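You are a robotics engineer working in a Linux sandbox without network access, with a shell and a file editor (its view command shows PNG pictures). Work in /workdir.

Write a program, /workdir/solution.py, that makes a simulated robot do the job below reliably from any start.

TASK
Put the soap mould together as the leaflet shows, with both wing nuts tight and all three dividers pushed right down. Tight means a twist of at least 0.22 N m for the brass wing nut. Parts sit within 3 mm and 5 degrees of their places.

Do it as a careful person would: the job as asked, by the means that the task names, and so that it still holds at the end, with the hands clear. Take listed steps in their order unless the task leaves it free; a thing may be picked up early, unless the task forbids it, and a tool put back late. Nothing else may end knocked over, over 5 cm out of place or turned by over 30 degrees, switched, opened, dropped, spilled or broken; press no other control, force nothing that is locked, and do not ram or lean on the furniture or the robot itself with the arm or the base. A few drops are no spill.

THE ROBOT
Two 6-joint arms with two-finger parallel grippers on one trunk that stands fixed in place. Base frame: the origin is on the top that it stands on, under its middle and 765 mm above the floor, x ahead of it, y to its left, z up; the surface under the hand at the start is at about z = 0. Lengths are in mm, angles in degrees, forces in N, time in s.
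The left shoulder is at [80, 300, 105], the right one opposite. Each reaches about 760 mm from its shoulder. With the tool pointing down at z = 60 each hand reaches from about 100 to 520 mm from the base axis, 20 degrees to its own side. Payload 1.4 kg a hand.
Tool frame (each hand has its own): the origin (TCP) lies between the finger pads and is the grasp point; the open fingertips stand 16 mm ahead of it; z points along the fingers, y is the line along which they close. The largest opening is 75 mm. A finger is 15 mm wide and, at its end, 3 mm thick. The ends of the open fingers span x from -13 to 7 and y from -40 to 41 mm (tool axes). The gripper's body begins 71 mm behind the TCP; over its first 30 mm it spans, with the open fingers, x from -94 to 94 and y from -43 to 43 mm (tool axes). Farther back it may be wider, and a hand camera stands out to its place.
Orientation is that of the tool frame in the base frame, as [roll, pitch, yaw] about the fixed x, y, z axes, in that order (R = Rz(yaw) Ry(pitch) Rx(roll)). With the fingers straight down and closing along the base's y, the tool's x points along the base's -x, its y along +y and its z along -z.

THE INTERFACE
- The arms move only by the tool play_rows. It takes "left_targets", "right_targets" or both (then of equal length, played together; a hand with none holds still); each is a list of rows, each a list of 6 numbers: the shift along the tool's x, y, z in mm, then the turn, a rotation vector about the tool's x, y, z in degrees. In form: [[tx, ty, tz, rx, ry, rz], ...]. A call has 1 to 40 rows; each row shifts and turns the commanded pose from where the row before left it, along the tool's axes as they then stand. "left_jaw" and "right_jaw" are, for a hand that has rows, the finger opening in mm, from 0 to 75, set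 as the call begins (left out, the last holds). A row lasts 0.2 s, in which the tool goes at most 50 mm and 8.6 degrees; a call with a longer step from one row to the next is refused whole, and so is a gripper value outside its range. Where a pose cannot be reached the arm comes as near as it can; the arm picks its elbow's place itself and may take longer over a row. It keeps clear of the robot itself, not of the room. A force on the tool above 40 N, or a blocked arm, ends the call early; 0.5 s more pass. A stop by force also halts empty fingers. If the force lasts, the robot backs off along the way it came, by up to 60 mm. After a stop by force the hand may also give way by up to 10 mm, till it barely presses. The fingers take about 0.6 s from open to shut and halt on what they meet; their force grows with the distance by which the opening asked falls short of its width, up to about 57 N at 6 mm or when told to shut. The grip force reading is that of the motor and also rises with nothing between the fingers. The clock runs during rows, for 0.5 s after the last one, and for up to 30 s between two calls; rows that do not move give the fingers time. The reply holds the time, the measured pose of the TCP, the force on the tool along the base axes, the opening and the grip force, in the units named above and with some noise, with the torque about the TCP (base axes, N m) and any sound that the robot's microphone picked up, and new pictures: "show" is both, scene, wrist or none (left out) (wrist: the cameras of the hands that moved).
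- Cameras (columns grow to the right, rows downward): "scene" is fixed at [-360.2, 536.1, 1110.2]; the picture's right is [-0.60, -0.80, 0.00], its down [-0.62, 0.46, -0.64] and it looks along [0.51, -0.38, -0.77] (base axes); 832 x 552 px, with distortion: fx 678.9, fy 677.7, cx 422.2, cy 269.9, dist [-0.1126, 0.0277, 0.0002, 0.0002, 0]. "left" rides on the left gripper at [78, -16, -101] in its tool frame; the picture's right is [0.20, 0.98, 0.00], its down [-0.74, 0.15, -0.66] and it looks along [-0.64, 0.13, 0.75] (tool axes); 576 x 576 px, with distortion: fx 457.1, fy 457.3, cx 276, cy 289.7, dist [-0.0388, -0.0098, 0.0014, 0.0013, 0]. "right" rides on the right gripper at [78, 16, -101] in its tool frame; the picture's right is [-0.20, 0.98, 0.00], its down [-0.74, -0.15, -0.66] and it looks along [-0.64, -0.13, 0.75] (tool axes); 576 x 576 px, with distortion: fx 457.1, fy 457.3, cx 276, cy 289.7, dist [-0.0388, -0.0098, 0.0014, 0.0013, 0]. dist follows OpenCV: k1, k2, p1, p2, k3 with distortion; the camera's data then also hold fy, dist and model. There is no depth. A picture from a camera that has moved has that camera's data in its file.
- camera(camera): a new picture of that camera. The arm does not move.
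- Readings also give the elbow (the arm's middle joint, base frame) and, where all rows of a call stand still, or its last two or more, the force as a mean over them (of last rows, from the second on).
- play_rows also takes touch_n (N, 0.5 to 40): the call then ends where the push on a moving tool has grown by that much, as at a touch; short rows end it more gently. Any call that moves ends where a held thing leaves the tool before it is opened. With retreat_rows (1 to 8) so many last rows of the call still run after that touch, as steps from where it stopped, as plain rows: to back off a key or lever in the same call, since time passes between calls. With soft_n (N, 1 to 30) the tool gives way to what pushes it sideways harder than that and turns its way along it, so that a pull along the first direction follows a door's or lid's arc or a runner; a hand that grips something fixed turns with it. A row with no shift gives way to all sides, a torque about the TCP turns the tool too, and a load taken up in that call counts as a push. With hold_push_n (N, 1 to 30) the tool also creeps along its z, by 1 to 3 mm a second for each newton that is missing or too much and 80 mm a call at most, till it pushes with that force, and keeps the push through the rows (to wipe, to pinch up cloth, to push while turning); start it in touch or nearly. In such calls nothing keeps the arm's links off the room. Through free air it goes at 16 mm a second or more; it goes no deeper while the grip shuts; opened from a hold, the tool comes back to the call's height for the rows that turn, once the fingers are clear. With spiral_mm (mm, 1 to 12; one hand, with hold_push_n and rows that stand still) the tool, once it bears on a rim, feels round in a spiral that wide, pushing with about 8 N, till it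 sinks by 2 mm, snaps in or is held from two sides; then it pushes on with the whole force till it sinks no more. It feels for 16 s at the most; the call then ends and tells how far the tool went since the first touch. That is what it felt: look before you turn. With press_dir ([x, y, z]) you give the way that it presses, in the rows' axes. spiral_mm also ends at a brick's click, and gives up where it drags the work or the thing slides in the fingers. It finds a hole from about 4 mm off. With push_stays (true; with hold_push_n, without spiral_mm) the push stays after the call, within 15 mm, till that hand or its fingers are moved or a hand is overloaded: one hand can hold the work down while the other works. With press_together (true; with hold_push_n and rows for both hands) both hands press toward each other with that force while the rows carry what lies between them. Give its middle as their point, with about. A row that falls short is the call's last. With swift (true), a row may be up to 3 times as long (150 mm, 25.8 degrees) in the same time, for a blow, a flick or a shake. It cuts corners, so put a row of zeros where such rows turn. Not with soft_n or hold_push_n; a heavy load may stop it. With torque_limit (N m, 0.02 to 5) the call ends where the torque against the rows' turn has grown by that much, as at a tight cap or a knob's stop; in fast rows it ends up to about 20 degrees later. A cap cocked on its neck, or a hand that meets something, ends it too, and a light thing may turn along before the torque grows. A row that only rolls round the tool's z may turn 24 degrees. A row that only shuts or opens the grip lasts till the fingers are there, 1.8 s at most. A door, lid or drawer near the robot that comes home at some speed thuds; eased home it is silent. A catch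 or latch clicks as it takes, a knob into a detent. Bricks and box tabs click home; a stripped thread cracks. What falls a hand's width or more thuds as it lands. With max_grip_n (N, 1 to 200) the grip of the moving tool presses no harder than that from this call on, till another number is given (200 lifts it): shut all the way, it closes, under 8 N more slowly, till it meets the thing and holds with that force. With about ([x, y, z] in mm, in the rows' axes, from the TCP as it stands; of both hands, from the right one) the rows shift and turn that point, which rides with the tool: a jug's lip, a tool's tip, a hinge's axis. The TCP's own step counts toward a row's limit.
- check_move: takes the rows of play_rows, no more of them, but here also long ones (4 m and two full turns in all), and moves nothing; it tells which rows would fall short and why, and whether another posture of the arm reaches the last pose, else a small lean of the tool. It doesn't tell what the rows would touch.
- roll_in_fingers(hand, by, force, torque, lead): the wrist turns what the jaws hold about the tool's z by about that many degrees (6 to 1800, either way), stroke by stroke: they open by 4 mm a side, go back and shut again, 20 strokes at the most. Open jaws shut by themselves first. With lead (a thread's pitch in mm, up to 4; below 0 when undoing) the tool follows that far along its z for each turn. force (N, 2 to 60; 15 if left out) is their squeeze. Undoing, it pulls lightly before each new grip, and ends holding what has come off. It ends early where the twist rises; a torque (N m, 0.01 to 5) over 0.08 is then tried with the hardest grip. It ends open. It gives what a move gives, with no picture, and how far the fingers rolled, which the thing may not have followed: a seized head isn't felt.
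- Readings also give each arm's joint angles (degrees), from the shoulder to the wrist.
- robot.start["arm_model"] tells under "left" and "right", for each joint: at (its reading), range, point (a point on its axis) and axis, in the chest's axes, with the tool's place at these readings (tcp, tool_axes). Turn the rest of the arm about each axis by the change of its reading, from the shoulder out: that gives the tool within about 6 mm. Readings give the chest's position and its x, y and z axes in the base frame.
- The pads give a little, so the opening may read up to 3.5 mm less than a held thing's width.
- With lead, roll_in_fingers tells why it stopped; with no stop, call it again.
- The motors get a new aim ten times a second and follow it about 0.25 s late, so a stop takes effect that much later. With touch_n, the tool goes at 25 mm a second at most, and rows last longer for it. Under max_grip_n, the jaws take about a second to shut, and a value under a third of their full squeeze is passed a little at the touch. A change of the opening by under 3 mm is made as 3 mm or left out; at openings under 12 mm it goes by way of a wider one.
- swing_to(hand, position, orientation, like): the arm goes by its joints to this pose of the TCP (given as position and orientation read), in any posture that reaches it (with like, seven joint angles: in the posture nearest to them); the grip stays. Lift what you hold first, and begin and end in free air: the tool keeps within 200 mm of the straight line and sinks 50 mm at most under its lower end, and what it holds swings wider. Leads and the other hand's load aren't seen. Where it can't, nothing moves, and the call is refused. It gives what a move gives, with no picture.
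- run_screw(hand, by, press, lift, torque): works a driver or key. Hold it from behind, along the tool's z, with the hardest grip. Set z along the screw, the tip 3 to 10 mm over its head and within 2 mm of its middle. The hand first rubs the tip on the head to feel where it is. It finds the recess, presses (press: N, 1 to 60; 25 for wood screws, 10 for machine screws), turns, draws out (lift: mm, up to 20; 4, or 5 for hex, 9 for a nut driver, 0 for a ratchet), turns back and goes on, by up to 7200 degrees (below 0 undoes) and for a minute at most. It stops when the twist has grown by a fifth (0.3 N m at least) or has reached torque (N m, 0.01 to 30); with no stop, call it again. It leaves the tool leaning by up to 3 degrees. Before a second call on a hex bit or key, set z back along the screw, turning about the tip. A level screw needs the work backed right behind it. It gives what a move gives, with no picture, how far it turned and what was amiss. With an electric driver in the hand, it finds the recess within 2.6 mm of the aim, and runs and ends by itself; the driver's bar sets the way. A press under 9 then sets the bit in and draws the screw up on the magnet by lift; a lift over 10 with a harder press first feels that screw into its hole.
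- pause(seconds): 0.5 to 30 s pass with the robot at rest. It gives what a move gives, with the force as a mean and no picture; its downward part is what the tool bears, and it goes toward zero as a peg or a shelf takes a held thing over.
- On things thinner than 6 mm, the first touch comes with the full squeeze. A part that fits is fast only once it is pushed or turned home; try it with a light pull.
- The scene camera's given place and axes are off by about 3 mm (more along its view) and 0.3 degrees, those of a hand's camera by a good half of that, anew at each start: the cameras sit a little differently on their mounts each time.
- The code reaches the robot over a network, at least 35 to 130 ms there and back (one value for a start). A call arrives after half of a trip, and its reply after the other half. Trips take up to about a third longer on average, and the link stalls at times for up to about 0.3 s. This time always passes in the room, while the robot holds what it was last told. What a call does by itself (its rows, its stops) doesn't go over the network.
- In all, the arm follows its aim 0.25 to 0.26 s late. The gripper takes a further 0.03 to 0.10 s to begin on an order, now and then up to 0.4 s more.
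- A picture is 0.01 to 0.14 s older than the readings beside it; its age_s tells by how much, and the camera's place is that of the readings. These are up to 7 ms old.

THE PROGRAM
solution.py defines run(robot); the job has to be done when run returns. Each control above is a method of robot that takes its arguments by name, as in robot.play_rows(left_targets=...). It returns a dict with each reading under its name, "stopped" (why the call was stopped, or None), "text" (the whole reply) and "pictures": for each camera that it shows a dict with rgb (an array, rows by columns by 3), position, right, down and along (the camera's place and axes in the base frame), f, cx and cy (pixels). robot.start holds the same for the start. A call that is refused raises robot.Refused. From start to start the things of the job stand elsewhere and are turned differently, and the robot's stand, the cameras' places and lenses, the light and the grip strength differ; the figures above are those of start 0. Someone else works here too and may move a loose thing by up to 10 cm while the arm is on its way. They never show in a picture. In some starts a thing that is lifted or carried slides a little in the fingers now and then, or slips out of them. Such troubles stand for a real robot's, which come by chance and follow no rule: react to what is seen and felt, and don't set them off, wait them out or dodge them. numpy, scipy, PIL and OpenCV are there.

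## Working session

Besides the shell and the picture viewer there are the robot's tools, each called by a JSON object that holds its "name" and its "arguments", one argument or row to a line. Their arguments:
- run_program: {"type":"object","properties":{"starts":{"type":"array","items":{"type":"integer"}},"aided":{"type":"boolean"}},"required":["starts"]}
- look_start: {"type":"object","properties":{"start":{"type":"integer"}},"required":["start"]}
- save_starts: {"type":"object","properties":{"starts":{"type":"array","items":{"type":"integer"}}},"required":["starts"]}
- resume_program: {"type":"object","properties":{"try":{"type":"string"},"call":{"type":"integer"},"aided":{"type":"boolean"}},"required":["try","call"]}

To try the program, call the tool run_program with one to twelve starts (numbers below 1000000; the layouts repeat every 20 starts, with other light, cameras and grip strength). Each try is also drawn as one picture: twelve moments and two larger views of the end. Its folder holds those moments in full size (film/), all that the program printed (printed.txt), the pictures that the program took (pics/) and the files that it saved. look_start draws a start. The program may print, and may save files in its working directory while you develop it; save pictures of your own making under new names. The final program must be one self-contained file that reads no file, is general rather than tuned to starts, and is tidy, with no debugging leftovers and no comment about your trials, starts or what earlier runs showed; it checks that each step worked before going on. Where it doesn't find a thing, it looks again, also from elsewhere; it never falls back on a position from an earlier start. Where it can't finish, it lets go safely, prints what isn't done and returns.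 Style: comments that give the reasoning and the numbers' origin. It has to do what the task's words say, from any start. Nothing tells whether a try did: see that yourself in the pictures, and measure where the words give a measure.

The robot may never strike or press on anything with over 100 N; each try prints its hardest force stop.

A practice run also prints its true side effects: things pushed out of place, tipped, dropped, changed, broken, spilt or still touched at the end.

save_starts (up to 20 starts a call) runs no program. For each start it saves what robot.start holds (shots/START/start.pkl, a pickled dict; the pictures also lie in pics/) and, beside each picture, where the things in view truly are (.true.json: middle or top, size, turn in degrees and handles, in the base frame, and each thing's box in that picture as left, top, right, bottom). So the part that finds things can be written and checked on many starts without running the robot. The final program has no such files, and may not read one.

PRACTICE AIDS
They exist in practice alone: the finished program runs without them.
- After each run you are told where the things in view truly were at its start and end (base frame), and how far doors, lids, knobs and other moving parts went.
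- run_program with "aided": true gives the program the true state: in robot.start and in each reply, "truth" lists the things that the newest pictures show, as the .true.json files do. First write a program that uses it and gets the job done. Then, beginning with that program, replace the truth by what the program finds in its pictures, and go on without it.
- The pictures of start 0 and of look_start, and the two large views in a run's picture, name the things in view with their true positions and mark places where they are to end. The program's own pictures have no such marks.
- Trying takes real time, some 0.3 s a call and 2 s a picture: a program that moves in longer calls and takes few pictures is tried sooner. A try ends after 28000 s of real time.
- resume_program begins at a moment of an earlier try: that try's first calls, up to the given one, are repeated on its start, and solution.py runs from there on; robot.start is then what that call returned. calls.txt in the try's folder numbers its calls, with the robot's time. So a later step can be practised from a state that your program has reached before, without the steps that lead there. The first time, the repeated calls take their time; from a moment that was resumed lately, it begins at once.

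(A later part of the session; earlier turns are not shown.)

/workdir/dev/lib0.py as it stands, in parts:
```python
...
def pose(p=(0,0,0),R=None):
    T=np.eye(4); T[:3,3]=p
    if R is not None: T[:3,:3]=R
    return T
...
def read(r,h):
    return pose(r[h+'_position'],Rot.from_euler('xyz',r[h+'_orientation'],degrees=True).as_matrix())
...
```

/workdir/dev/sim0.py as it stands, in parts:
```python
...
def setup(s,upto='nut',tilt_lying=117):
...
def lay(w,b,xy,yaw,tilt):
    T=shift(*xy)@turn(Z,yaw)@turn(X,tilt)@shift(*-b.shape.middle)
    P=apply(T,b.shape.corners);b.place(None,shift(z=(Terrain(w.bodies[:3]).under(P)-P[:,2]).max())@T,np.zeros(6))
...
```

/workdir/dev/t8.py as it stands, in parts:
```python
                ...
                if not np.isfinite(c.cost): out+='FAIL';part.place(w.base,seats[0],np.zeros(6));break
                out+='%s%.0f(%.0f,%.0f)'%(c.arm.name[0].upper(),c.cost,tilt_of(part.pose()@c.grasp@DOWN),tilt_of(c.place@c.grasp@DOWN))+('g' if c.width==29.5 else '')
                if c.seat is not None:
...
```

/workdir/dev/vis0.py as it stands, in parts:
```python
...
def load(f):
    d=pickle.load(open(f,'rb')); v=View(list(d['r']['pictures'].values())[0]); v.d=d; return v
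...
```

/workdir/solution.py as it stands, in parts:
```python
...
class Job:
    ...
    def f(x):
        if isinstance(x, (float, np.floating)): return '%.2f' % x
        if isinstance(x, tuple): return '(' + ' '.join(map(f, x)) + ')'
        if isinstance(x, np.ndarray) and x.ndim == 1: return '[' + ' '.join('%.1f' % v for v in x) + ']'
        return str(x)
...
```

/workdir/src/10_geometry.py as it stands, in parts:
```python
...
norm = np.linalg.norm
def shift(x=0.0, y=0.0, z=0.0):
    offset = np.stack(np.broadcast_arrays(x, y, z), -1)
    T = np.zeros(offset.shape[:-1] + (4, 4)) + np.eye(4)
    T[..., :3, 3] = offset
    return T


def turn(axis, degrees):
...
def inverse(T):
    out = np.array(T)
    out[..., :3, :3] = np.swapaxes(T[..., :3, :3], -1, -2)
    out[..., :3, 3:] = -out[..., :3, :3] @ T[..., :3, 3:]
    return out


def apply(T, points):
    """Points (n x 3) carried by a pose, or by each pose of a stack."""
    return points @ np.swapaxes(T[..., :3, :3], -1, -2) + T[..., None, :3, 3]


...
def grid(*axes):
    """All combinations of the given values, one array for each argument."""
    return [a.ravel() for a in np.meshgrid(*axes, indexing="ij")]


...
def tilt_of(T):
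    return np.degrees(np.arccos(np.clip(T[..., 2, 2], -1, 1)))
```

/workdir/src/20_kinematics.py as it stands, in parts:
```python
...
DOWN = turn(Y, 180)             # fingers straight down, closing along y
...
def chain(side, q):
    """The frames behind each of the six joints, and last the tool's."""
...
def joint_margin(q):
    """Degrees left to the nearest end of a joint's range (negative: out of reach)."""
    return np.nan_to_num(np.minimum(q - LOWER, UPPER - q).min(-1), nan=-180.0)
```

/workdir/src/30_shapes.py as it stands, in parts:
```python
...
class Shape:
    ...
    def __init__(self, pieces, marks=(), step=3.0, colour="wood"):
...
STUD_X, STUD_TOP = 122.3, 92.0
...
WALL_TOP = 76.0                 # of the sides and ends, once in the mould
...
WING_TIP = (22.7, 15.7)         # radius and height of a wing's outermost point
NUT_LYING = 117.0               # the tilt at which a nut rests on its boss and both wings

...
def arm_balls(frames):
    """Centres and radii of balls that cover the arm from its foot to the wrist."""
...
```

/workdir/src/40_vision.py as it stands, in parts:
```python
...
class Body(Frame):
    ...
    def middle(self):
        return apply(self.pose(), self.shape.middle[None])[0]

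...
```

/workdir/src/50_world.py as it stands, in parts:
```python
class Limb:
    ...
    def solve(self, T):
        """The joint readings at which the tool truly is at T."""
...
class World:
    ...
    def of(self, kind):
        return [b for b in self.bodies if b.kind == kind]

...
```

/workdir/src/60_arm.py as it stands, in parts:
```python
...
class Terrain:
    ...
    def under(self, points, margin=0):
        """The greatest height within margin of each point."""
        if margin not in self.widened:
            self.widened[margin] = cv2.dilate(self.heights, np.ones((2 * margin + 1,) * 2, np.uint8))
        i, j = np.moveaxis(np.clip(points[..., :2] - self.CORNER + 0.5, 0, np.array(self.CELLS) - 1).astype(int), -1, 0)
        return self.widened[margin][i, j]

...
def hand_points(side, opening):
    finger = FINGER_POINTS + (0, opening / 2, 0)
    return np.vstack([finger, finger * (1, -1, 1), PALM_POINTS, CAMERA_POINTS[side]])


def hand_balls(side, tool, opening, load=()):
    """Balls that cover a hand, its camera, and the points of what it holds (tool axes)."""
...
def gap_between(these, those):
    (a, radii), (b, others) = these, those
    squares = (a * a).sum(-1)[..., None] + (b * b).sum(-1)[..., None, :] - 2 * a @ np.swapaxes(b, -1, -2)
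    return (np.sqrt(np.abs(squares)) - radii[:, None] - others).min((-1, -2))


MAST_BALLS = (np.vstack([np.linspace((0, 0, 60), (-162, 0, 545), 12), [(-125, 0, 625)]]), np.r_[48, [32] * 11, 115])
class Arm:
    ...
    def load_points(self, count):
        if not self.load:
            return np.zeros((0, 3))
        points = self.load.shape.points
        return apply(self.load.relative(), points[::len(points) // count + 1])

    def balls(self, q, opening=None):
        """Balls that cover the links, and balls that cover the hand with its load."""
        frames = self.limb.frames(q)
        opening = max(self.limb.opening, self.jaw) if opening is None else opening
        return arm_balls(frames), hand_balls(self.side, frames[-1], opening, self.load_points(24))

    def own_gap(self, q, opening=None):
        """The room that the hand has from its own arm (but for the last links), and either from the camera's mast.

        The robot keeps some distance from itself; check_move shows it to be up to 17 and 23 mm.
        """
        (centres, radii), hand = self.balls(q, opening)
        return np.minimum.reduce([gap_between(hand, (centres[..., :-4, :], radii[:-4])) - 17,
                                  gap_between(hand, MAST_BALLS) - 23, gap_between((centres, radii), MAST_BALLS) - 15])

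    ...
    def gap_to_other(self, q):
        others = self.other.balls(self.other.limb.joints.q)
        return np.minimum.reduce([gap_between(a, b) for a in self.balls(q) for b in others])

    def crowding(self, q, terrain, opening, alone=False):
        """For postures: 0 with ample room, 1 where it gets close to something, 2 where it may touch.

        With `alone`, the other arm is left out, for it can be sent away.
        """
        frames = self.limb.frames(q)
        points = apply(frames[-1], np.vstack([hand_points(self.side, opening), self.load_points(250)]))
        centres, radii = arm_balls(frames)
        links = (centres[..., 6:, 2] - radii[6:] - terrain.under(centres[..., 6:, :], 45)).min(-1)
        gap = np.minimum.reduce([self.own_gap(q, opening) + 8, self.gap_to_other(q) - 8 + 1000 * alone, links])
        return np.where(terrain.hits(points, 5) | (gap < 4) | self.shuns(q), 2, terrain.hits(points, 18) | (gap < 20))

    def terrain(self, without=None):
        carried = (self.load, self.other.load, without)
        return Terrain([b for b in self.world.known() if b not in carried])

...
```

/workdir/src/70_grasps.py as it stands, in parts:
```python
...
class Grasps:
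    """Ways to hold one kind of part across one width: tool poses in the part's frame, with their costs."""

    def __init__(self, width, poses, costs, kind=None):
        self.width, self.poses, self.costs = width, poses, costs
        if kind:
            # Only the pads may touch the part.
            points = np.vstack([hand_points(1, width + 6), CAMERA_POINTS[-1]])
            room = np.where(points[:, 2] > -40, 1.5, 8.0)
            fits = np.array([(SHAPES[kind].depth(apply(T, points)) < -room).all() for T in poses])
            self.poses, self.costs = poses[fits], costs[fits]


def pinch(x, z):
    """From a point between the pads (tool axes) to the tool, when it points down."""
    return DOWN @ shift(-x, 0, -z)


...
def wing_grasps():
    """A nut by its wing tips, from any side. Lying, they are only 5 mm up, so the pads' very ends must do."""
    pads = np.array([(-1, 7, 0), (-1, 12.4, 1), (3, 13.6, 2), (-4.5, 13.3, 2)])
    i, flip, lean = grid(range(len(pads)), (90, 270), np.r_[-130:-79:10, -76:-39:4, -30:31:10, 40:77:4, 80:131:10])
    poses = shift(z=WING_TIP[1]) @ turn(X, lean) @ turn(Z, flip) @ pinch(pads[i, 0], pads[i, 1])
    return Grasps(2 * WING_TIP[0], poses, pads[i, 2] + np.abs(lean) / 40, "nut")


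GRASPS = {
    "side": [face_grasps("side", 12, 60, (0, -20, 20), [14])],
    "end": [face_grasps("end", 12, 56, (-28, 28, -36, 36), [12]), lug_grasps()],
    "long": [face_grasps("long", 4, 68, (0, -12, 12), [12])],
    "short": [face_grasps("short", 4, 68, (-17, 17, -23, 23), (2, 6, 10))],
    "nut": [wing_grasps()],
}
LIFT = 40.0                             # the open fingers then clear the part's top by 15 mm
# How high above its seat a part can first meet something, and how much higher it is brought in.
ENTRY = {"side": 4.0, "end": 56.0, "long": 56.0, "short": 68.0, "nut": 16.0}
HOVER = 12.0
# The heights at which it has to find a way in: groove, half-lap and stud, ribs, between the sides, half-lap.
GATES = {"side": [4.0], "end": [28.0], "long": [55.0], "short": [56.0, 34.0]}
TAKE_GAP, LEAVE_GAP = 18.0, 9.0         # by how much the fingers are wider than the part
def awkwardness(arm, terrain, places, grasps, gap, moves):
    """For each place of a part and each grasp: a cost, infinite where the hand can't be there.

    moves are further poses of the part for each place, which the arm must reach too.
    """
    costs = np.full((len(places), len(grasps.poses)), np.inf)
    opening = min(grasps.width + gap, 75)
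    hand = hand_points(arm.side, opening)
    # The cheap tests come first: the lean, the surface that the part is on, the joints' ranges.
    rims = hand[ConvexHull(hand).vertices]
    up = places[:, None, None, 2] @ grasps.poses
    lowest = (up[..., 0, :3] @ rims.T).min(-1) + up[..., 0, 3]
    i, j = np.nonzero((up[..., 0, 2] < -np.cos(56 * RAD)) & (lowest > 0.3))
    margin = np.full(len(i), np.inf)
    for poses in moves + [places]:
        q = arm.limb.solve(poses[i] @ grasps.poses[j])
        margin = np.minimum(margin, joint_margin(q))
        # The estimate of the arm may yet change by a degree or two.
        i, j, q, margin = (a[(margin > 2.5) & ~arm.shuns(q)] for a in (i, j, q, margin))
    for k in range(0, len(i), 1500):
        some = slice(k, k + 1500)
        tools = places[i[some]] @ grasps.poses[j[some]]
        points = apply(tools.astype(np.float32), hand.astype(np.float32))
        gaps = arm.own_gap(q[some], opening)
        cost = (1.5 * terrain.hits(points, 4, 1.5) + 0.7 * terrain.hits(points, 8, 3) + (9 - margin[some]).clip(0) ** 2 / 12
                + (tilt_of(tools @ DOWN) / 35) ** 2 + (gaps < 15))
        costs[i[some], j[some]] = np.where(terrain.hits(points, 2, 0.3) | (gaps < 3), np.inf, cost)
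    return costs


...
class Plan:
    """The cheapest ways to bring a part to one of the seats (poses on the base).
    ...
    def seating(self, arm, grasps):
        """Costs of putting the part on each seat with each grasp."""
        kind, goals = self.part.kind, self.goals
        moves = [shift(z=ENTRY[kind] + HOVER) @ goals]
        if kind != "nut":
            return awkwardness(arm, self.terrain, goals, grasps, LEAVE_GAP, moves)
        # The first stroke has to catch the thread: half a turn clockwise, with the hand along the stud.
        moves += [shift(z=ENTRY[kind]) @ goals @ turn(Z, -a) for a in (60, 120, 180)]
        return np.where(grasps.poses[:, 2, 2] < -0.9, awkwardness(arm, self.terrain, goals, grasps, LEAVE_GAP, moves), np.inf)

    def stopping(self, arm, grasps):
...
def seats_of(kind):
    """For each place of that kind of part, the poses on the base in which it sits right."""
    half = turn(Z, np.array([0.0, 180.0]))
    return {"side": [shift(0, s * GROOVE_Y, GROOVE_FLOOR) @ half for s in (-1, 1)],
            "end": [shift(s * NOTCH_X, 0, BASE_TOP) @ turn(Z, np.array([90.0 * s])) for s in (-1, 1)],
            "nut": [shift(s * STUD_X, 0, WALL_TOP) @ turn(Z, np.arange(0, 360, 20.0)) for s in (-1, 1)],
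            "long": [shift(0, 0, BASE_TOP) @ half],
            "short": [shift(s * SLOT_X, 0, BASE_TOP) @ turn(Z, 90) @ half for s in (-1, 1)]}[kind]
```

View /workdir/v/a.png

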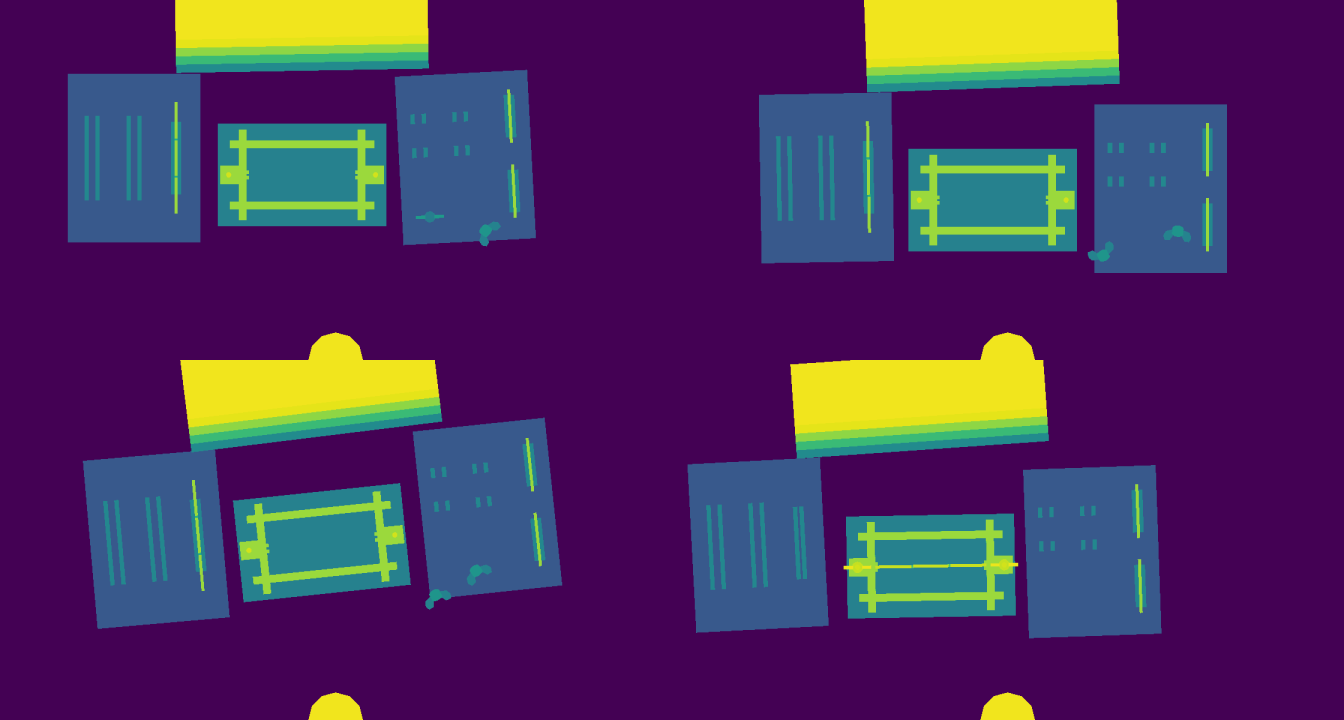

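```bash
cd /workdir && cat > /tmp/q.py <<'E'
exec(open('/workdir/dev/sim0.py').read())
for s,k in((2,1),(3,1),(17,0)):
    w,arms=setup(s);nut=w.of('nut')[k];p=Plan(arms,w,nut,seats_of('nut')[k]);here=nut.pose()
    g=GRASPS['nut'][0];arm=arms[1]
    tools=here@g.poses;hand=hand_points(-1,63);P=apply(tools,hand)
    low=(P[...,2]-p.terrain.under(P,2)).min(1);t=tilt_of(tools@DOWN);q=arm.limb.solve(tools);m=joint_margin(q)
    pad=apply(inverse(g.poses),np.array([[0,0,15.7]]))[:,0]
    print(s,'tip height',apply(here,np.array([[0,0,15.7]]))[0,2]-8)
    for i in np.flatnonzero((t<56)&(low>-1)): print('  tilt %.0f low %.1f margin %.0f gap %.0f'%(t[i],low[i],m[i],arm.own_gap(q[i],63)),pad[i],q[i].round())
E
python3 /tmp/q.py
```

```text
2 tip height 5.70710206408177
  tilt 13 low 0.1 margin 28 gap -5 [-1.   0.  12.4] [ 29.  -0. 132.  60.  95. -25.]
  tilt 3 low 0.9 margin 33 gap -15 [-1.  -0.  12.4] [ 25. -11. 138.  55.  91. -29.]
  tilt 13 low 0.4 margin 28 gap -3 [ 3.   0.  13.6] [ 29.   0. 131.  60.  95. -24.]
  tilt 3 low 1.8 margin 33 gap -13 [ 3.  -0.  13.6] [ 26. -10. 137.  55.  91. -28.]
  tilt 7 low 0.7 margin 32 gap -25 [ 3.   0.  13.6] [ 21. -20. 143.  52.  86. -33.]
  tilt 45 low 1.2 margin 16 gap -23 [ 3.   0.  13.6] [-19. -46. 159.  50.  47. -67.]
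  tilt 13 low 2.1 margin -23 gap -28 [ 3.   0.  13.6] [ 15. -21. 143.  68.  98. 141.]
  tilt 13 low 1.8 margin 27 gap -6 [-4.5  0.  13.3] [ 29.  -1. 132.  61.  96. -25.]
  tilt 3 low 1.9 margin 32 gap -16 [-4.5  0.  13.3] [ 25. -11. 138.  56.  91. -29.]
  tilt 17 low -0.4 margin 26 gap -30 [-4.5  0.  13.3] [ 12. -31. 149.  49.  79. -40.]
  tilt 3 low 1.4 margin -16 gap -34 [-4.5 -0.  13.3] [  8. -29. 148.  63.  92. 134.]
  tilt 37 low 1.6 margin 11 gap -48 [-4.5  0.  13.3] [-46. -30. 164.  53.  54.  78.]
  tilt 41 low 1.5 margin 11 gap -47 [-4.5  0.  13.3] [-51. -24. 164.  52.  51.  71.]
  tilt 49 low 0.2 margin 10 gap -41 [-4.5  0.  13.3] [-58. -10. 165.  49.  46.  58.]
3 tip height 5.70710206408177
  tilt 41 low 1.5 margin 2 gap -86 [-4.5  0.  13.3] [ 94. -60. 173.  75. 130. -79.]
  tilt 45 low 1.3 margin 0 gap -93 [-4.5  0.  13.3] [107. -47. 175.  72. 131. -61.]
  tilt 49 low 0.2 margin -1 gap -93 [-4.5  0.  13.3] [116. -31. 176.  66. 130. -47.]
17 tip height 5.70710206408177
  tilt 7 low 0.5 margin 38 gap -8 [-1.   0.  12.4] [ 41. -12. 137.  48.  92.  13.]
  tilt 17 low -0.3 margin 30 gap -23 [-1.   0.  12.4] [ 44. -22. 145.  41.  95.  15.]
  tilt 13 low 0.0 margin -47 gap 16 [-1.   0.  12.4] [  43.  -11.  137.   67.   87. -165.]
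  tilt 3 low 0.8 margin -44 gap 7 [-1.  -0.  12.4] [  46.  -22.  144.   60.   89. -162.]
  tilt 7 low 0.5 margin -40 gap -4 [-1.   0.  12.4] [  50.  -33.  152.   54.   93. -158.]
  tilt 17 low -0.2 margin -35 gap -10 [-1.   0.  12.4] [  56.  -44.  160.   50.   98. -153.]
  tilt 27 low -0.7 margin -28 gap -31 [-1.   0.  12.4] [  65.  -56.  167.   47.  106. -146.]
  tilt 7 low 2.2 margin 39 gap -5 [ 3.   0.  13.6] [ 41. -11. 136.  48.  92.  13.]
  tilt 17 low 2.0 margin 31 gap -20 [ 3.   0.  13.6] [ 43. -22. 144.  41.  94.  15.]
  tilt 27 low 1.8 margin 23 gap -27 [ 3.   0.  13.6] [ 47. -33. 152.  36.  98.  17.]
  tilt 37 low 1.4 margin 16 gap -27 [ 3.   0.  13.6] [ 51. -45. 159.  31. 104.  19.]
  tilt 41 low 1.3 margin 13 gap -30 [ 3.   0.  13.6] [ 54. -50. 162.  30. 106.  20.]
  tilt 45 low 1.2 margin 10 gap -31 [ 3.   0.  13.6] [ 56. -56. 165.  29. 110.  21.]
  tilt 49 low 1.1 margin 7 gap -29 [ 3.  -0.  13.6] [ 60. -61. 168.  29. 113.  22.]
  tilt 13 low 2.1 margin -47 gap 16 [ 3.   0.  13.6] [  43.  -12.  137.   68.   87. -165.]
  tilt 3 low 2.2 margin -44 gap 3 [ 3.  -0.  13.6] [  46.  -23.  145.   61.   89. -162.]
  tilt 7 low 1.2 margin -39 gap -8 [ 3.   0.  13.6] [  51.  -34.  152.   55.   93. -157.]
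  tilt 17 low -0.2 margin -34 gap -13 [ 3.  -0.  13.6] [  57.  -46.  160.   51.   98. -152.]
  tilt 7 low 1.0 margin 37 gap -11 [-4.5  0.  13.3] [ 42. -12. 138.  48.  92.  13.]
  tilt 17 low -0.4 margin 30 gap -25 [-4.5  0.  13.3] [ 44. -23. 145.  42.  95.  15.]
  tilt 13 low 0.1 margin -48 gap 16 [-4.5  0.  13.3] [  43.  -10.  136.   67.   87. -166.]
  tilt 3 low 1.5 margin -44 gap 11 [-4.5 -0.  13.3] [  46.  -21.  144.   60.   89. -162.]
  tilt 7 low 1.9 margin -41 gap -1 [-4.5 -0.  13.3] [  50.  -32.  151.   54.   93. -159.]
  tilt 17 low 1.7 margin -36 gap -8 [-4.5  0.  13.3] [  55.  -43.  159.   49.   98. -154.]
  tilt 27 low 1.7 margin -29 gap -28 [-4.5  0.  13.3] [  64.  -55.  166.   46.  105. -147.]
  tilt 37 low 1.6 margin -21 gap -56 [-4.5  0.  13.3] [  76.  -65.  173.   46.  116. -139.]
  tilt 41 low 1.5 margin -17 gap -66 [-4.5  0.  13.3] [  81.  -69.  175.   46.  122. -135.]
  tilt 45 low 1.3 margin -12 gap -73 [-4.5  0.  13.3] [  87.  -71.  178.   46.  127. -130.]
  tilt 49 low 0.2 margin -7 gap -78 [-4.5  0.  13.3] [  93.  -72.  180.   46.  133. -125.]
```

```bash
cd /workdir && cat dev/x2.py; python3 - <<'E'
import pickle,collections
for r in ('008','009'):
    R=pickle.load(open(f'/workdir/runs/{r}_start0/replies.pkl','rb'))
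    C=[x for x in R if x[1]=='check_move'];print(r,len(C))
    import re
    for t,c in collections.Counter(re.sub(r'[-\d.]+','#',x[3]['text']) for x in C).most_common(6): print(c,t[:400])
E
```

```text
def experiment(job):
    w=job.world; rs=np.random.RandomState(0); out=[]
    for a in job.arms: a.park()
    def check(arm,q):
        path=np.linspace(arm.limb.joints.q,q,13)[1:]
        P=chain(arm.side,path)[-1]
        rows=to_vector(inverse(np.concatenate([[arm.aim],P[:-1]]))@P)
        try: r=job.robot.check_move(**{arm.name+'_targets':rows.tolist()})
        except job.robot.Refused as e: r=dict(text='REFUSED '+str(e))
        out.append((arm.name,path,{k:v for k,v in r.items() if k not in('pictures','truth')}))
    check(job.left,np.array([107.1,-32.2,152.4,52,124.9,-110]))
    check(job.left,np.array([109.8,-33,158,45,127.6,-110]))
    n=0;t=time.time()
    while n<700 and time.time()-t<400:
        arm=job.arms[n%2]
        T=shift(rs.uniform(60,330),arm.side*rs.uniform(-150,330),rs.uniform(8,140))@turn(Z,rs.uniform(0,360))@turn(Y,rs.uniform(0,55))@turn(Z,rs.uniform(0,360))@DOWN
        q=solve_joints(arm.side,T)
        if joint_margin(q)<2: continue
        g=arm.own_gap(q,60)
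        if g<-15 or (g>70 and rs.rand()<.8): continue
        check(arm,q); n+=1
    pickle.dump(out,open('checks.pkl','wb'))
    arm=job.left
    T=w.base.pose()@shift(40,0,20+17)@turn(Z,180)@DOWN
    arm.travel(arm.limb.solve(shift(z=25)@T),0)
    for touch in (6,6,12):
        arm.go(shift(z=15)@T)
        before=arm.aim
        s=arm.play(arm.steps(shift(z=-20)@T,2),touch_n=touch)
        dev('touch',touch,s,to_vector(inverse(T)@arm.pose()),arm.limb.force); dev(_D['replies'][-1][3]['text'][:300])
        for k in range(2):
            arm.play([arm.aim]*2); dev('still',to_vector(inverse(T)@arm.pose()),arm.limb.force)
        arm.play(arm.steps(shift(z=15)@T,3)); dev('up 15',to_vector(inverse(T)@arm.pose()),arm.limb.force); arm.learn_rest()
008 702
659 every row is in reach
15 right hand would fall short: row # (row #: the arm would meet the robot's body; short by # mm and # degrees; no clear posture reaches the last pose from here; it does with the tool turned by [#, #, #] degrees about the base axes)
12 left hand would fall short: row # (row #: the arm would meet the robot's body; short by # mm and # degrees; no clear posture reaches the last pose from here; it does with the tool turned by [#, #, #] degrees about the base axes)
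6 right hand would fall short: row #, # (row #: the arm would meet the robot's body; short by # mm and # degrees; no clear posture reaches the last pose from here)
4 right hand would fall short: row # (row #: the arm would meet the robot's body; short by # mm and # degrees; no clear posture reaches the last pose from here)
1 left hand would fall short: row #, # (row #: the arm would meet the robot's body; short by # mm and # degrees; no clear posture reaches the last pose from here; it does with the tool turned by [#, #, #] degrees about the base axes)
009 3
3 every row is in reach
```

```bash
cd /workdir && cat > /tmp/q.py <<'E'
exec(open('/workdir/dev/env.py').read())
out=pickle.load(open('/workdir/runs/008_start0/checks.pkl','rb'))
rows=[]
for name,path,r in out:
    side=1 if name=='left' else -1;F=chain(side,path[-1]);c,rad=arm_balls(F);h,hr=hand_balls(side,F[-1],75)
    D=norm(h[:,None]-c[None,:-4],axis=-1)-hr[:,None]-rad[:-4];M=norm(h[:,None]-MAST_BALLS[0][None],axis=-1)-hr[:,None]-MAST_BALLS[1];A=gap_between((c,rad),MAST_BALLS)
    rows.append(('short' in r['text'],D.min(),*np.unravel_index(D.argmin(),D.shape),M.min(),*np.unravel_index(M.argmin(),M.shape),A))
rows=np.array(rows,float);bad=rows[rows[:,0]>0]
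print('refused, mast far:');print(bad[(bad[:,4]>23)&(bad[:,7]>15)].round())
ok=rows[rows[:,0]==0]
print('ok gaps own arm',np.sort(ok[:,1])[:60].round())
for i in range(12): 
    m=ok[:,2]==i
    if m.any(): print(i,ok[m,1].min().round(),m.sum(),end='; ')
print();print('ok mast',np.sort(ok[:,4])[:30].round()); print('bad mast',np.sort(bad[:,4])[:45].round())
E
python3 /tmp/q.py
```

```text
refused, mast far:
[[  1.  10.   7.   2.  39.  10.   0. 112.]
 [  1.  -0.   2.   4. 160.  11.   0. 208.]
 [  1. -20.   9.   2. 271.   8.   0. 216.]
 [  1. -14.   6.   2. 161.   0.   0. 161.]
 [  1.  13.   0.   2.  54.   2.   0. 155.]
 [  1. -19.   6.   2. 157.   2.   0. 202.]
 [  1. -16.   2.   4. 192.   7.   0. 198.]
 [  1. -30.   4.   2. 143.   9.   0. 206.]
 [  1. -24.   2.   5. 226.  10.   0. 212.]
 [  1. -13.   6.   2. 165.   2.   0. 208.]
 [  1.  21.   2.   1. 104.   0.   0. 104.]
 [  1. -25.   9.   2. 139.  11.   0. 192.]
 [  1. -26.  10.   2. 159.  11.   0. 201.]
 [  1. -22.  11.   2. 100.   2.   0. 204.]
 [  1. -21.   7.   2. 231.  11.   0. 208.]
 [  1.  22.   0.  15.  53.  11.   0.  66.]
 [  1. -33.  11.   2. 162.   7.   0. 187.]
 [  1.   2.   6.   2.  68.   2.   2. 164.]
 [  1. -13.  10.   2. 130.   4.   0. 202.]
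 [  1. -19.   5.   2. 159.   7.   0. 207.]
 [  1. -12.   3.   2. 127.  11.   0. 195.]
 [  1. -22.   2.   5.  80.  11.   0. 116.]
 [  1. -29.   5.   2. 124.   2.   4. 196.]
 [  1. -23.  11.   4. 255.   8.   0. 216.]
 [  1.  31.   0.  15.  25.   2.   0.  66.]
 [  1.  -8.   2.   1. 176.   2.   0. 206.]
 [  1. -24.  10.   2.  74.   7.   0. 150.]
 [  1. -14.   6.   2. 126.   2.   0. 198.]
 [  1.  -7.   2.   2.  42.   7.   0.  87.]
 [  1.  -0.  10.   1.  39.   7.   0.  65.]
 [  1. -17.   2.   4. 119.  11.   0. 194.]
 [  1. -21.   6.   2.  81.   0.   0.  53.]
 [  1. -30.  10.   2. 205.  11.   0. 210.]
 [  1. -22.  11.   2. 130.   2.   3. 206.]]
ok gaps own arm [-22. -18. -17. -15. -15. -11. -10. -10.  -8.  -7.  -7.  -7.  -6.  -5.  -5.  -5.  -4.  -4.  -4.  -4.  -3.  -2.  -2.  -2.  -1.  -1.   0.   1.   1.   2.   2.   3.   3.   3.   6.   6.   6.   7.   7.
   7.   7.   7.   8.   8.   8.   9.   9.   9.  10.  10.  10.  11.  12.  12.  12.  12.  12.  13.  13.  13.]
0 19.0 528; 2 -18.0 71; 3 43.0 1; 4 -3.0 2; 5 -8.0 2; 6 -7.0 17; 7 2.0 11; 8 -4.0 4; 9 -22.0 5; 10 -15.0 10; 11 -10.0 8; 
ok mast [-17. -15. -13. -13. -12. -12. -11. -10. -10. -10.  -7.  -6.  -6.  -3.  -1.  -1.  -1.   0.   2.   2.   2.   2.   3.   4.   4.   4.   4.   4.   4.   4.]
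bad mast [-21. -20. -13.  -9.  -7.  -5.  11.  14.  20.  25.  39.  39.  42.  53.  54.  68.  74.  80.  81. 100. 104. 119. 124. 126. 127. 130. 130. 139. 143. 157. 159. 159. 160. 161. 162. 165. 176. 192. 205.
 226. 231. 255. 271.]
```

```bash
cd /workdir && python3 - <<'E'
def sub(p,a,b):
    s=open(p).read(); assert s.count(a)==1,(p,a,s.count(a)); open(p,'w').write(s.replace(a,b))
p='src/60_arm.py'
sub(p,'''        The robot keeps some distance from itself; check_move shows it to be up to 17 and 23 mm.
        """
        (centres, radii), hand = self.balls(q, opening)
        return np.minimum.reduce([gap_between(hand, (centres[..., :-4, :], radii[:-4])) - 17,
                                  gap_between(hand, MAST_BALLS) - 23, gap_between((centres, radii), MAST_BALLS) - 15])''',
'''        The robot keeps clear of itself, by a rule that these balls match to within 18 mm
        either way. So it refuses what is below 0 here, and must be asked about anything up to 36.
        """
        (centres, radii), hand = self.balls(q, opening)
        return np.minimum.reduce([gap_between(hand, (centres[..., :-4, :], radii[:-4])) + 18,
                                  gap_between(hand, MAST_BALLS) + 10, gap_between((centres, radii), MAST_BALLS) + 10])

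    def load_gap(self, q):
        """The same for the thing in the hand, which the robot doesn't know of."""
        (centres, radii), (points, sizes) = self.balls(q)
        load = points[..., 11:, :], sizes[11:]
        return np.minimum(gap_between(load, (centres[..., :-4, :], radii[:-4])), gap_between(load, MAST_BALLS))''')
sub(p,'''    def load_gap(self, q):
        """The same for the thing in the hand, which the robot doesn't know of."""
        (centres, radii), (points, sizes) = self.balls(q)
        load = points[..., 11:, :], sizes[11:]
        return np.minimum(gap_between(load, (centres[..., :-4, :], radii[:-4])), gap_between(load, MAST_BALLS))''',
'''    def load_gap(self, q):
        """The same for the thing in the hand, which the robot doesn't know of."""
        frames, points = self.limb.frames(q), self.load_points(24)
        (centres, radii), load = arm_balls(frames), (apply(frames[-1], points), np.full(len(points), 8.0))
        return np.minimum(gap_between(load, (centres[..., :-4, :], radii[:-4])), gap_between(load, MAST_BALLS))''')
sub(p,'''        if not self.load:
            return np.zeros((0, 3))
        points = self.load.shape.points''','''        if not self.load:
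            return np.array([[0, 0, -60.0]])
        points = self.load.shape.points''')
sub(p,'''        gap = np.minimum.reduce([self.own_gap(q, opening) + 8, self.gap_to_other(q) - 8 + 1000 * alone, links])''',
'''        gap = np.minimum.reduce([4 + 0.4 * self.own_gap(q, opening), self.load_gap(q), links,
                                 self.gap_to_other(q) - 8 + 1000 * alone])''')
p='src/70_grasps.py'
sub(p,"+ (tilt_of(tools @ DOWN) / 35) ** 2 + (gaps < 15))","+ (tilt_of(tools @ DOWN) / 35) ** 2 + ((50 - gaps).clip(0) / 13) ** 2)")
sub(p,'''GRASPS = {''','''def boss_grasps():
    """A lying nut by the faces of its boss, with one finger between the wings; only to shift it."""
    roll, flip, lean = grid((90, 270), (0, 180), np.arange(-30, 31, 10.0))
    level = shift(z=6.5) @ turn(Z, roll - 90) @ turn(X, -100)
    return Grasps(16.0, level @ turn(Z, flip) @ turn(Y, lean) @ pinch(-2, 12), 4 + (lean / 20) ** 2, slack=4)


GRASPS = {''')
sub(p,'''    def __init__(self, width, poses, costs, kind=None):
        self.width, self.poses, self.costs = width, poses, costs''','''    def __init__(self, width, poses, costs, kind=None, slack=0):
        self.width, self.poses, self.costs, self.slack = width, poses, costs, slack''')
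sub(p,'"nut": [wing_grasps()],','"nut": [wing_grasps(), boss_grasps()],')
sub(p,'"short": 68.0, "nut": 16.0}','"short": 68.0, "nut": STUD_TOP - WALL_TOP - NUT_BITES}')
sub(p,'"short": [56.0, 34.0]}','"short": [56.0, 34.0], "nut": [ENTRY["nut"]]}')
sub(p,'''        kind, goals = self.part.kind, self.goals
        moves = [shift(z=ENTRY[kind] + HOVER) @ goals]
        if kind != "nut":
            return awkwardness(arm, self.terrain, goals, grasps, LEAVE_GAP, moves)
        # The first stroke has to catch the thread: half a turn clockwise, with the hand along the stud.
        moves += [shift(z=ENTRY[kind]) @ goals @ turn(Z, -a) for a in (60, 120, 180)]
        return np.where(grasps.poses[:, 2, 2] < -0.9, awkwardness(arm, self.terrain, goals, grasps, LEAVE_GAP, moves), np.inf)
''','''        moves = [shift(z=max(ENTRY[self.part.kind] + HOVER, LIFT)) @ self.goals]
        return awkwardness(arm, self.terrain, self.goals, grasps, LEAVE_GAP, moves)
''')
sub(p,'shift(s * STUD_X, 0, WALL_TOP) @','shift(s * STUD_X, 0, WALL_TOP + NUT_BITES) @')
sub('src/30_shapes.py','NUT_LYING = 117.0 ','NUT_BITES, PITCH = 7.3, 1.25    # a nut slides down the stud to that far over the lug; the thread is M8\nNUT_LYING = 117.0 ')
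E
sed -i "s/+('g' if c.width==29.5 else '')/+{29.5:'g',16:'b'}.get(c.width,'')/" dev/t8.py
export OPENBLAS_NUM_THREADS=1 && (KINDS=nut,short python3 dev/t8.py 2 3 17 13 0 6 7 8 9 11 > /tmp/a.txt & KINDS=nut,short python3 dev/t8.py 1 4 5 10 18 12 14 15 16 19 > /tmp/b.txt; wait; cat /tmp/a.txt /tmp/b.txt)
```

```text
2: nu R0(10,10) nu R34(45,43)[29]L1(20,20) sh R10(30,30) sh R4(20,20) 3s
3: nu L48(3,3)[117]R25(37,51)[29]R0(10,10) nu FAIL sh R5(10,10) sh R3(15,15) 6s
17: nu R41(49,39)[29]R0(10,10) nu R44(13,13)[117]R25(37,51)[29]L1(10,10) sh R5(25,25) sh R3(15,15) 8s
13: nu L40(49,39)[29]L0(10,10) nu R26(37,51)[29]L0(0,0) sh (99)viaR10(30,30)L2(10,10) sh R7(35,35) 5s
0: nu R47(17,17)[117]R28(41,47)[29]R0(0,0) nu L25(49,48)[20]R2(20,20) sh R4(20,20) sh R2(15,15) 8s
6: nu R42(3,3)[117]R24(37,51)[29]R0(0,0) nu R44(13,13)[117]R24(37,51)[29]L0(0,0) sh R8(15,15) sh R4(20,20) 12s
7: nu R24(37,51)[29]R0(10,10) nu R24(37,51)[29]L1(10,10) sh (19)viaR4(10,10)L2(15,15) sh R4(25,25) 6s
8: nu R26(49,48)[20]R0(0,0) nu L25(49,48)[20]L1(20,20) sh R6(25,25) sh R3(15,15) 6s
9: nu R43(3,3)[117]R24(37,51)[29]R0(10,10) nu L24(49,48)[20]L0(0,0) sh (99)viaR8(15,15)L2(10,10) sh R6(30,30) 8s
11: nu R42(7,7)[117]R24(37,51)[29]R0(10,10) nu L1(20,20) sh (99)viaR6(15,15)L3(15,15) sh R6(25,25) 6s
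1: nu L24(49,48)[20]R0(10,10) nu R25(37,51)[29]L1(20,20) sh R9(30,30) sh R4(20,20) 6s
4: nu R30(49,48)[20]R0(0,0) nu L25(45,43)[29]L0(0,0) sh R8(15,15) sh R3(20,20) 6s
5: nu R24(37,51)[29]R0(0,0) nu L26(49,39)[29]L1(10,10) sh R6(10,10) sh R3(15,15) 6s
10: nu R42(7,7)[117]R24(37,51)[29]R0(10,10) nu R28(49,48)[20]L1(20,20) sh R7(35,35) sh R4(20,20) 7s
18: nu L24(45,43)[29]R0(10,10) nu R42(7,7)[117]R24(37,51)[29]L0(0,0) sh (99)viaR7(15,15)L2(15,15) sh R5(30,30) 9s
12: nu L27(41,47)[29]R0(10,10) nu L26(41,47)[29]L1(20,20) sh (13)viaR5(20,20)L3(15,15) sh R4(20,20) 7s
14: nu R1(0,0) nu L0(0,0) sh (99)viaR9(15,15)L2(10,10) sh R6(30,30) 1s
15: nu L26(41,47)[29]R0(10,10) nu R26(37,51)[29]L0(0,0) sh (99)viaR7(15,15)L2(10,10) sh R6(30,30) 6s
16: nu L26(37,51)[29]R0(10,10) nu L24(49,48)[20]L0(10,10) sh (99)viaR5(10,10)L2(10,10) sh R4(25,25) 6s
19: nu R43(7,7)[117]R24(37,51)[29]R0(10,10) nu R43(7,7)[117]R24(37,51)[29]L0(0,0) sh (99)viaR6(15,15)L2(15,15) sh R5(30,30) 11s
```

```bash
cd /workdir && cat > dev/ed.py <<'E'
def sub(p,a,b):
    p='/workdir/src/'+[f for f in __import__('os').listdir('/workdir/src') if f.startswith(str(p))][0]
    s=open(p).read(); assert s.count(a)==1,(p,a,s.count(a)); open(p,'w').write(s.replace(a,b))
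def cut(p,a,z,b):
    "replace from a up to (not including) z; z=None: to the end"
    p='/workdir/src/'+[f for f in __import__('os').listdir('/workdir/src') if f.startswith(str(p))][0]
    s=open(p).read(); assert s.count(a)==1,(p,a,s.count(a)); i=s.index(a); j=len(s) if z is None else s.index(z,i+1); open(p,'w').write(s[:i]+b+s[j:])
E
python3 - <<'E'
exec(open('dev/ed.py').read())
sub(70,'''    roll, flip, lean = grid((90, 270), (0, 180), np.arange(-30, 31, 10.0))
    level = shift(z=6.5) @ turn(Z, roll - 90) @ turn(X, -100)''','''    tilt, flip, lean = grid((-NUT_LYING, -90, 90, NUT_LYING), (0, 180), np.arange(-30, 31, 10.0))
    level = shift(z=6.5) @ turn(X, tilt)''')
E
cat > /tmp/q.py <<'E'
exec(open('/workdir/dev/sim0.py').read())
# how often can a nut at the layouts' places, with any yaw, not be taken?
bad=0;n=0
for s in range(20):
    w,arms=setup(s);out=''
    for k,nut in enumerate(w.of('nut')):
        xy=nut.middle()[:2];T=arms[0].terrain(nut)
        for yaw in range(0,360,20):
            lay(w,nut,xy,yaw,117);here=nut.pose()[None]
            c=[(awkwardness(a,T,here,g,TAKE_GAP,[shift(z=40)@here])[0]).min() for g in GRASPS['nut'] for a in arms]
            out+='.' if min(c[:2])<6 else 'b' if min(c)<6 else '?' if np.isfinite(min(c)) else 'X'
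        out+=' '
    print(s,out)
E
python3 /tmp/q.py
```

```text
0 .....bb......b.... .................. 
1 .................. ....bb.......bbb.. 
2 .................. ....bb........bb.. 
3 .................. ..bbbb.......bbb.. 
4 .................. ?b..bbb?.....bbbb. 
5 ......b........bbb .bb...........bbb. 
6 .................. .................. 
7 .................. .................. 
8 ...?.............. ...?.............. 
9 .................. ...b.b........b.bb 
10 ............b..Xb. .................. 
11 .................. .................. 
12 ............X..X.. ............X..X.. 
13 .................. .................. 
14 .................. .................. 
15 .................. .................. 
16 .................. .................. 
17 .................. .................. 
18 ...........bX..X.. .................. 
19 .................. .................. 
```

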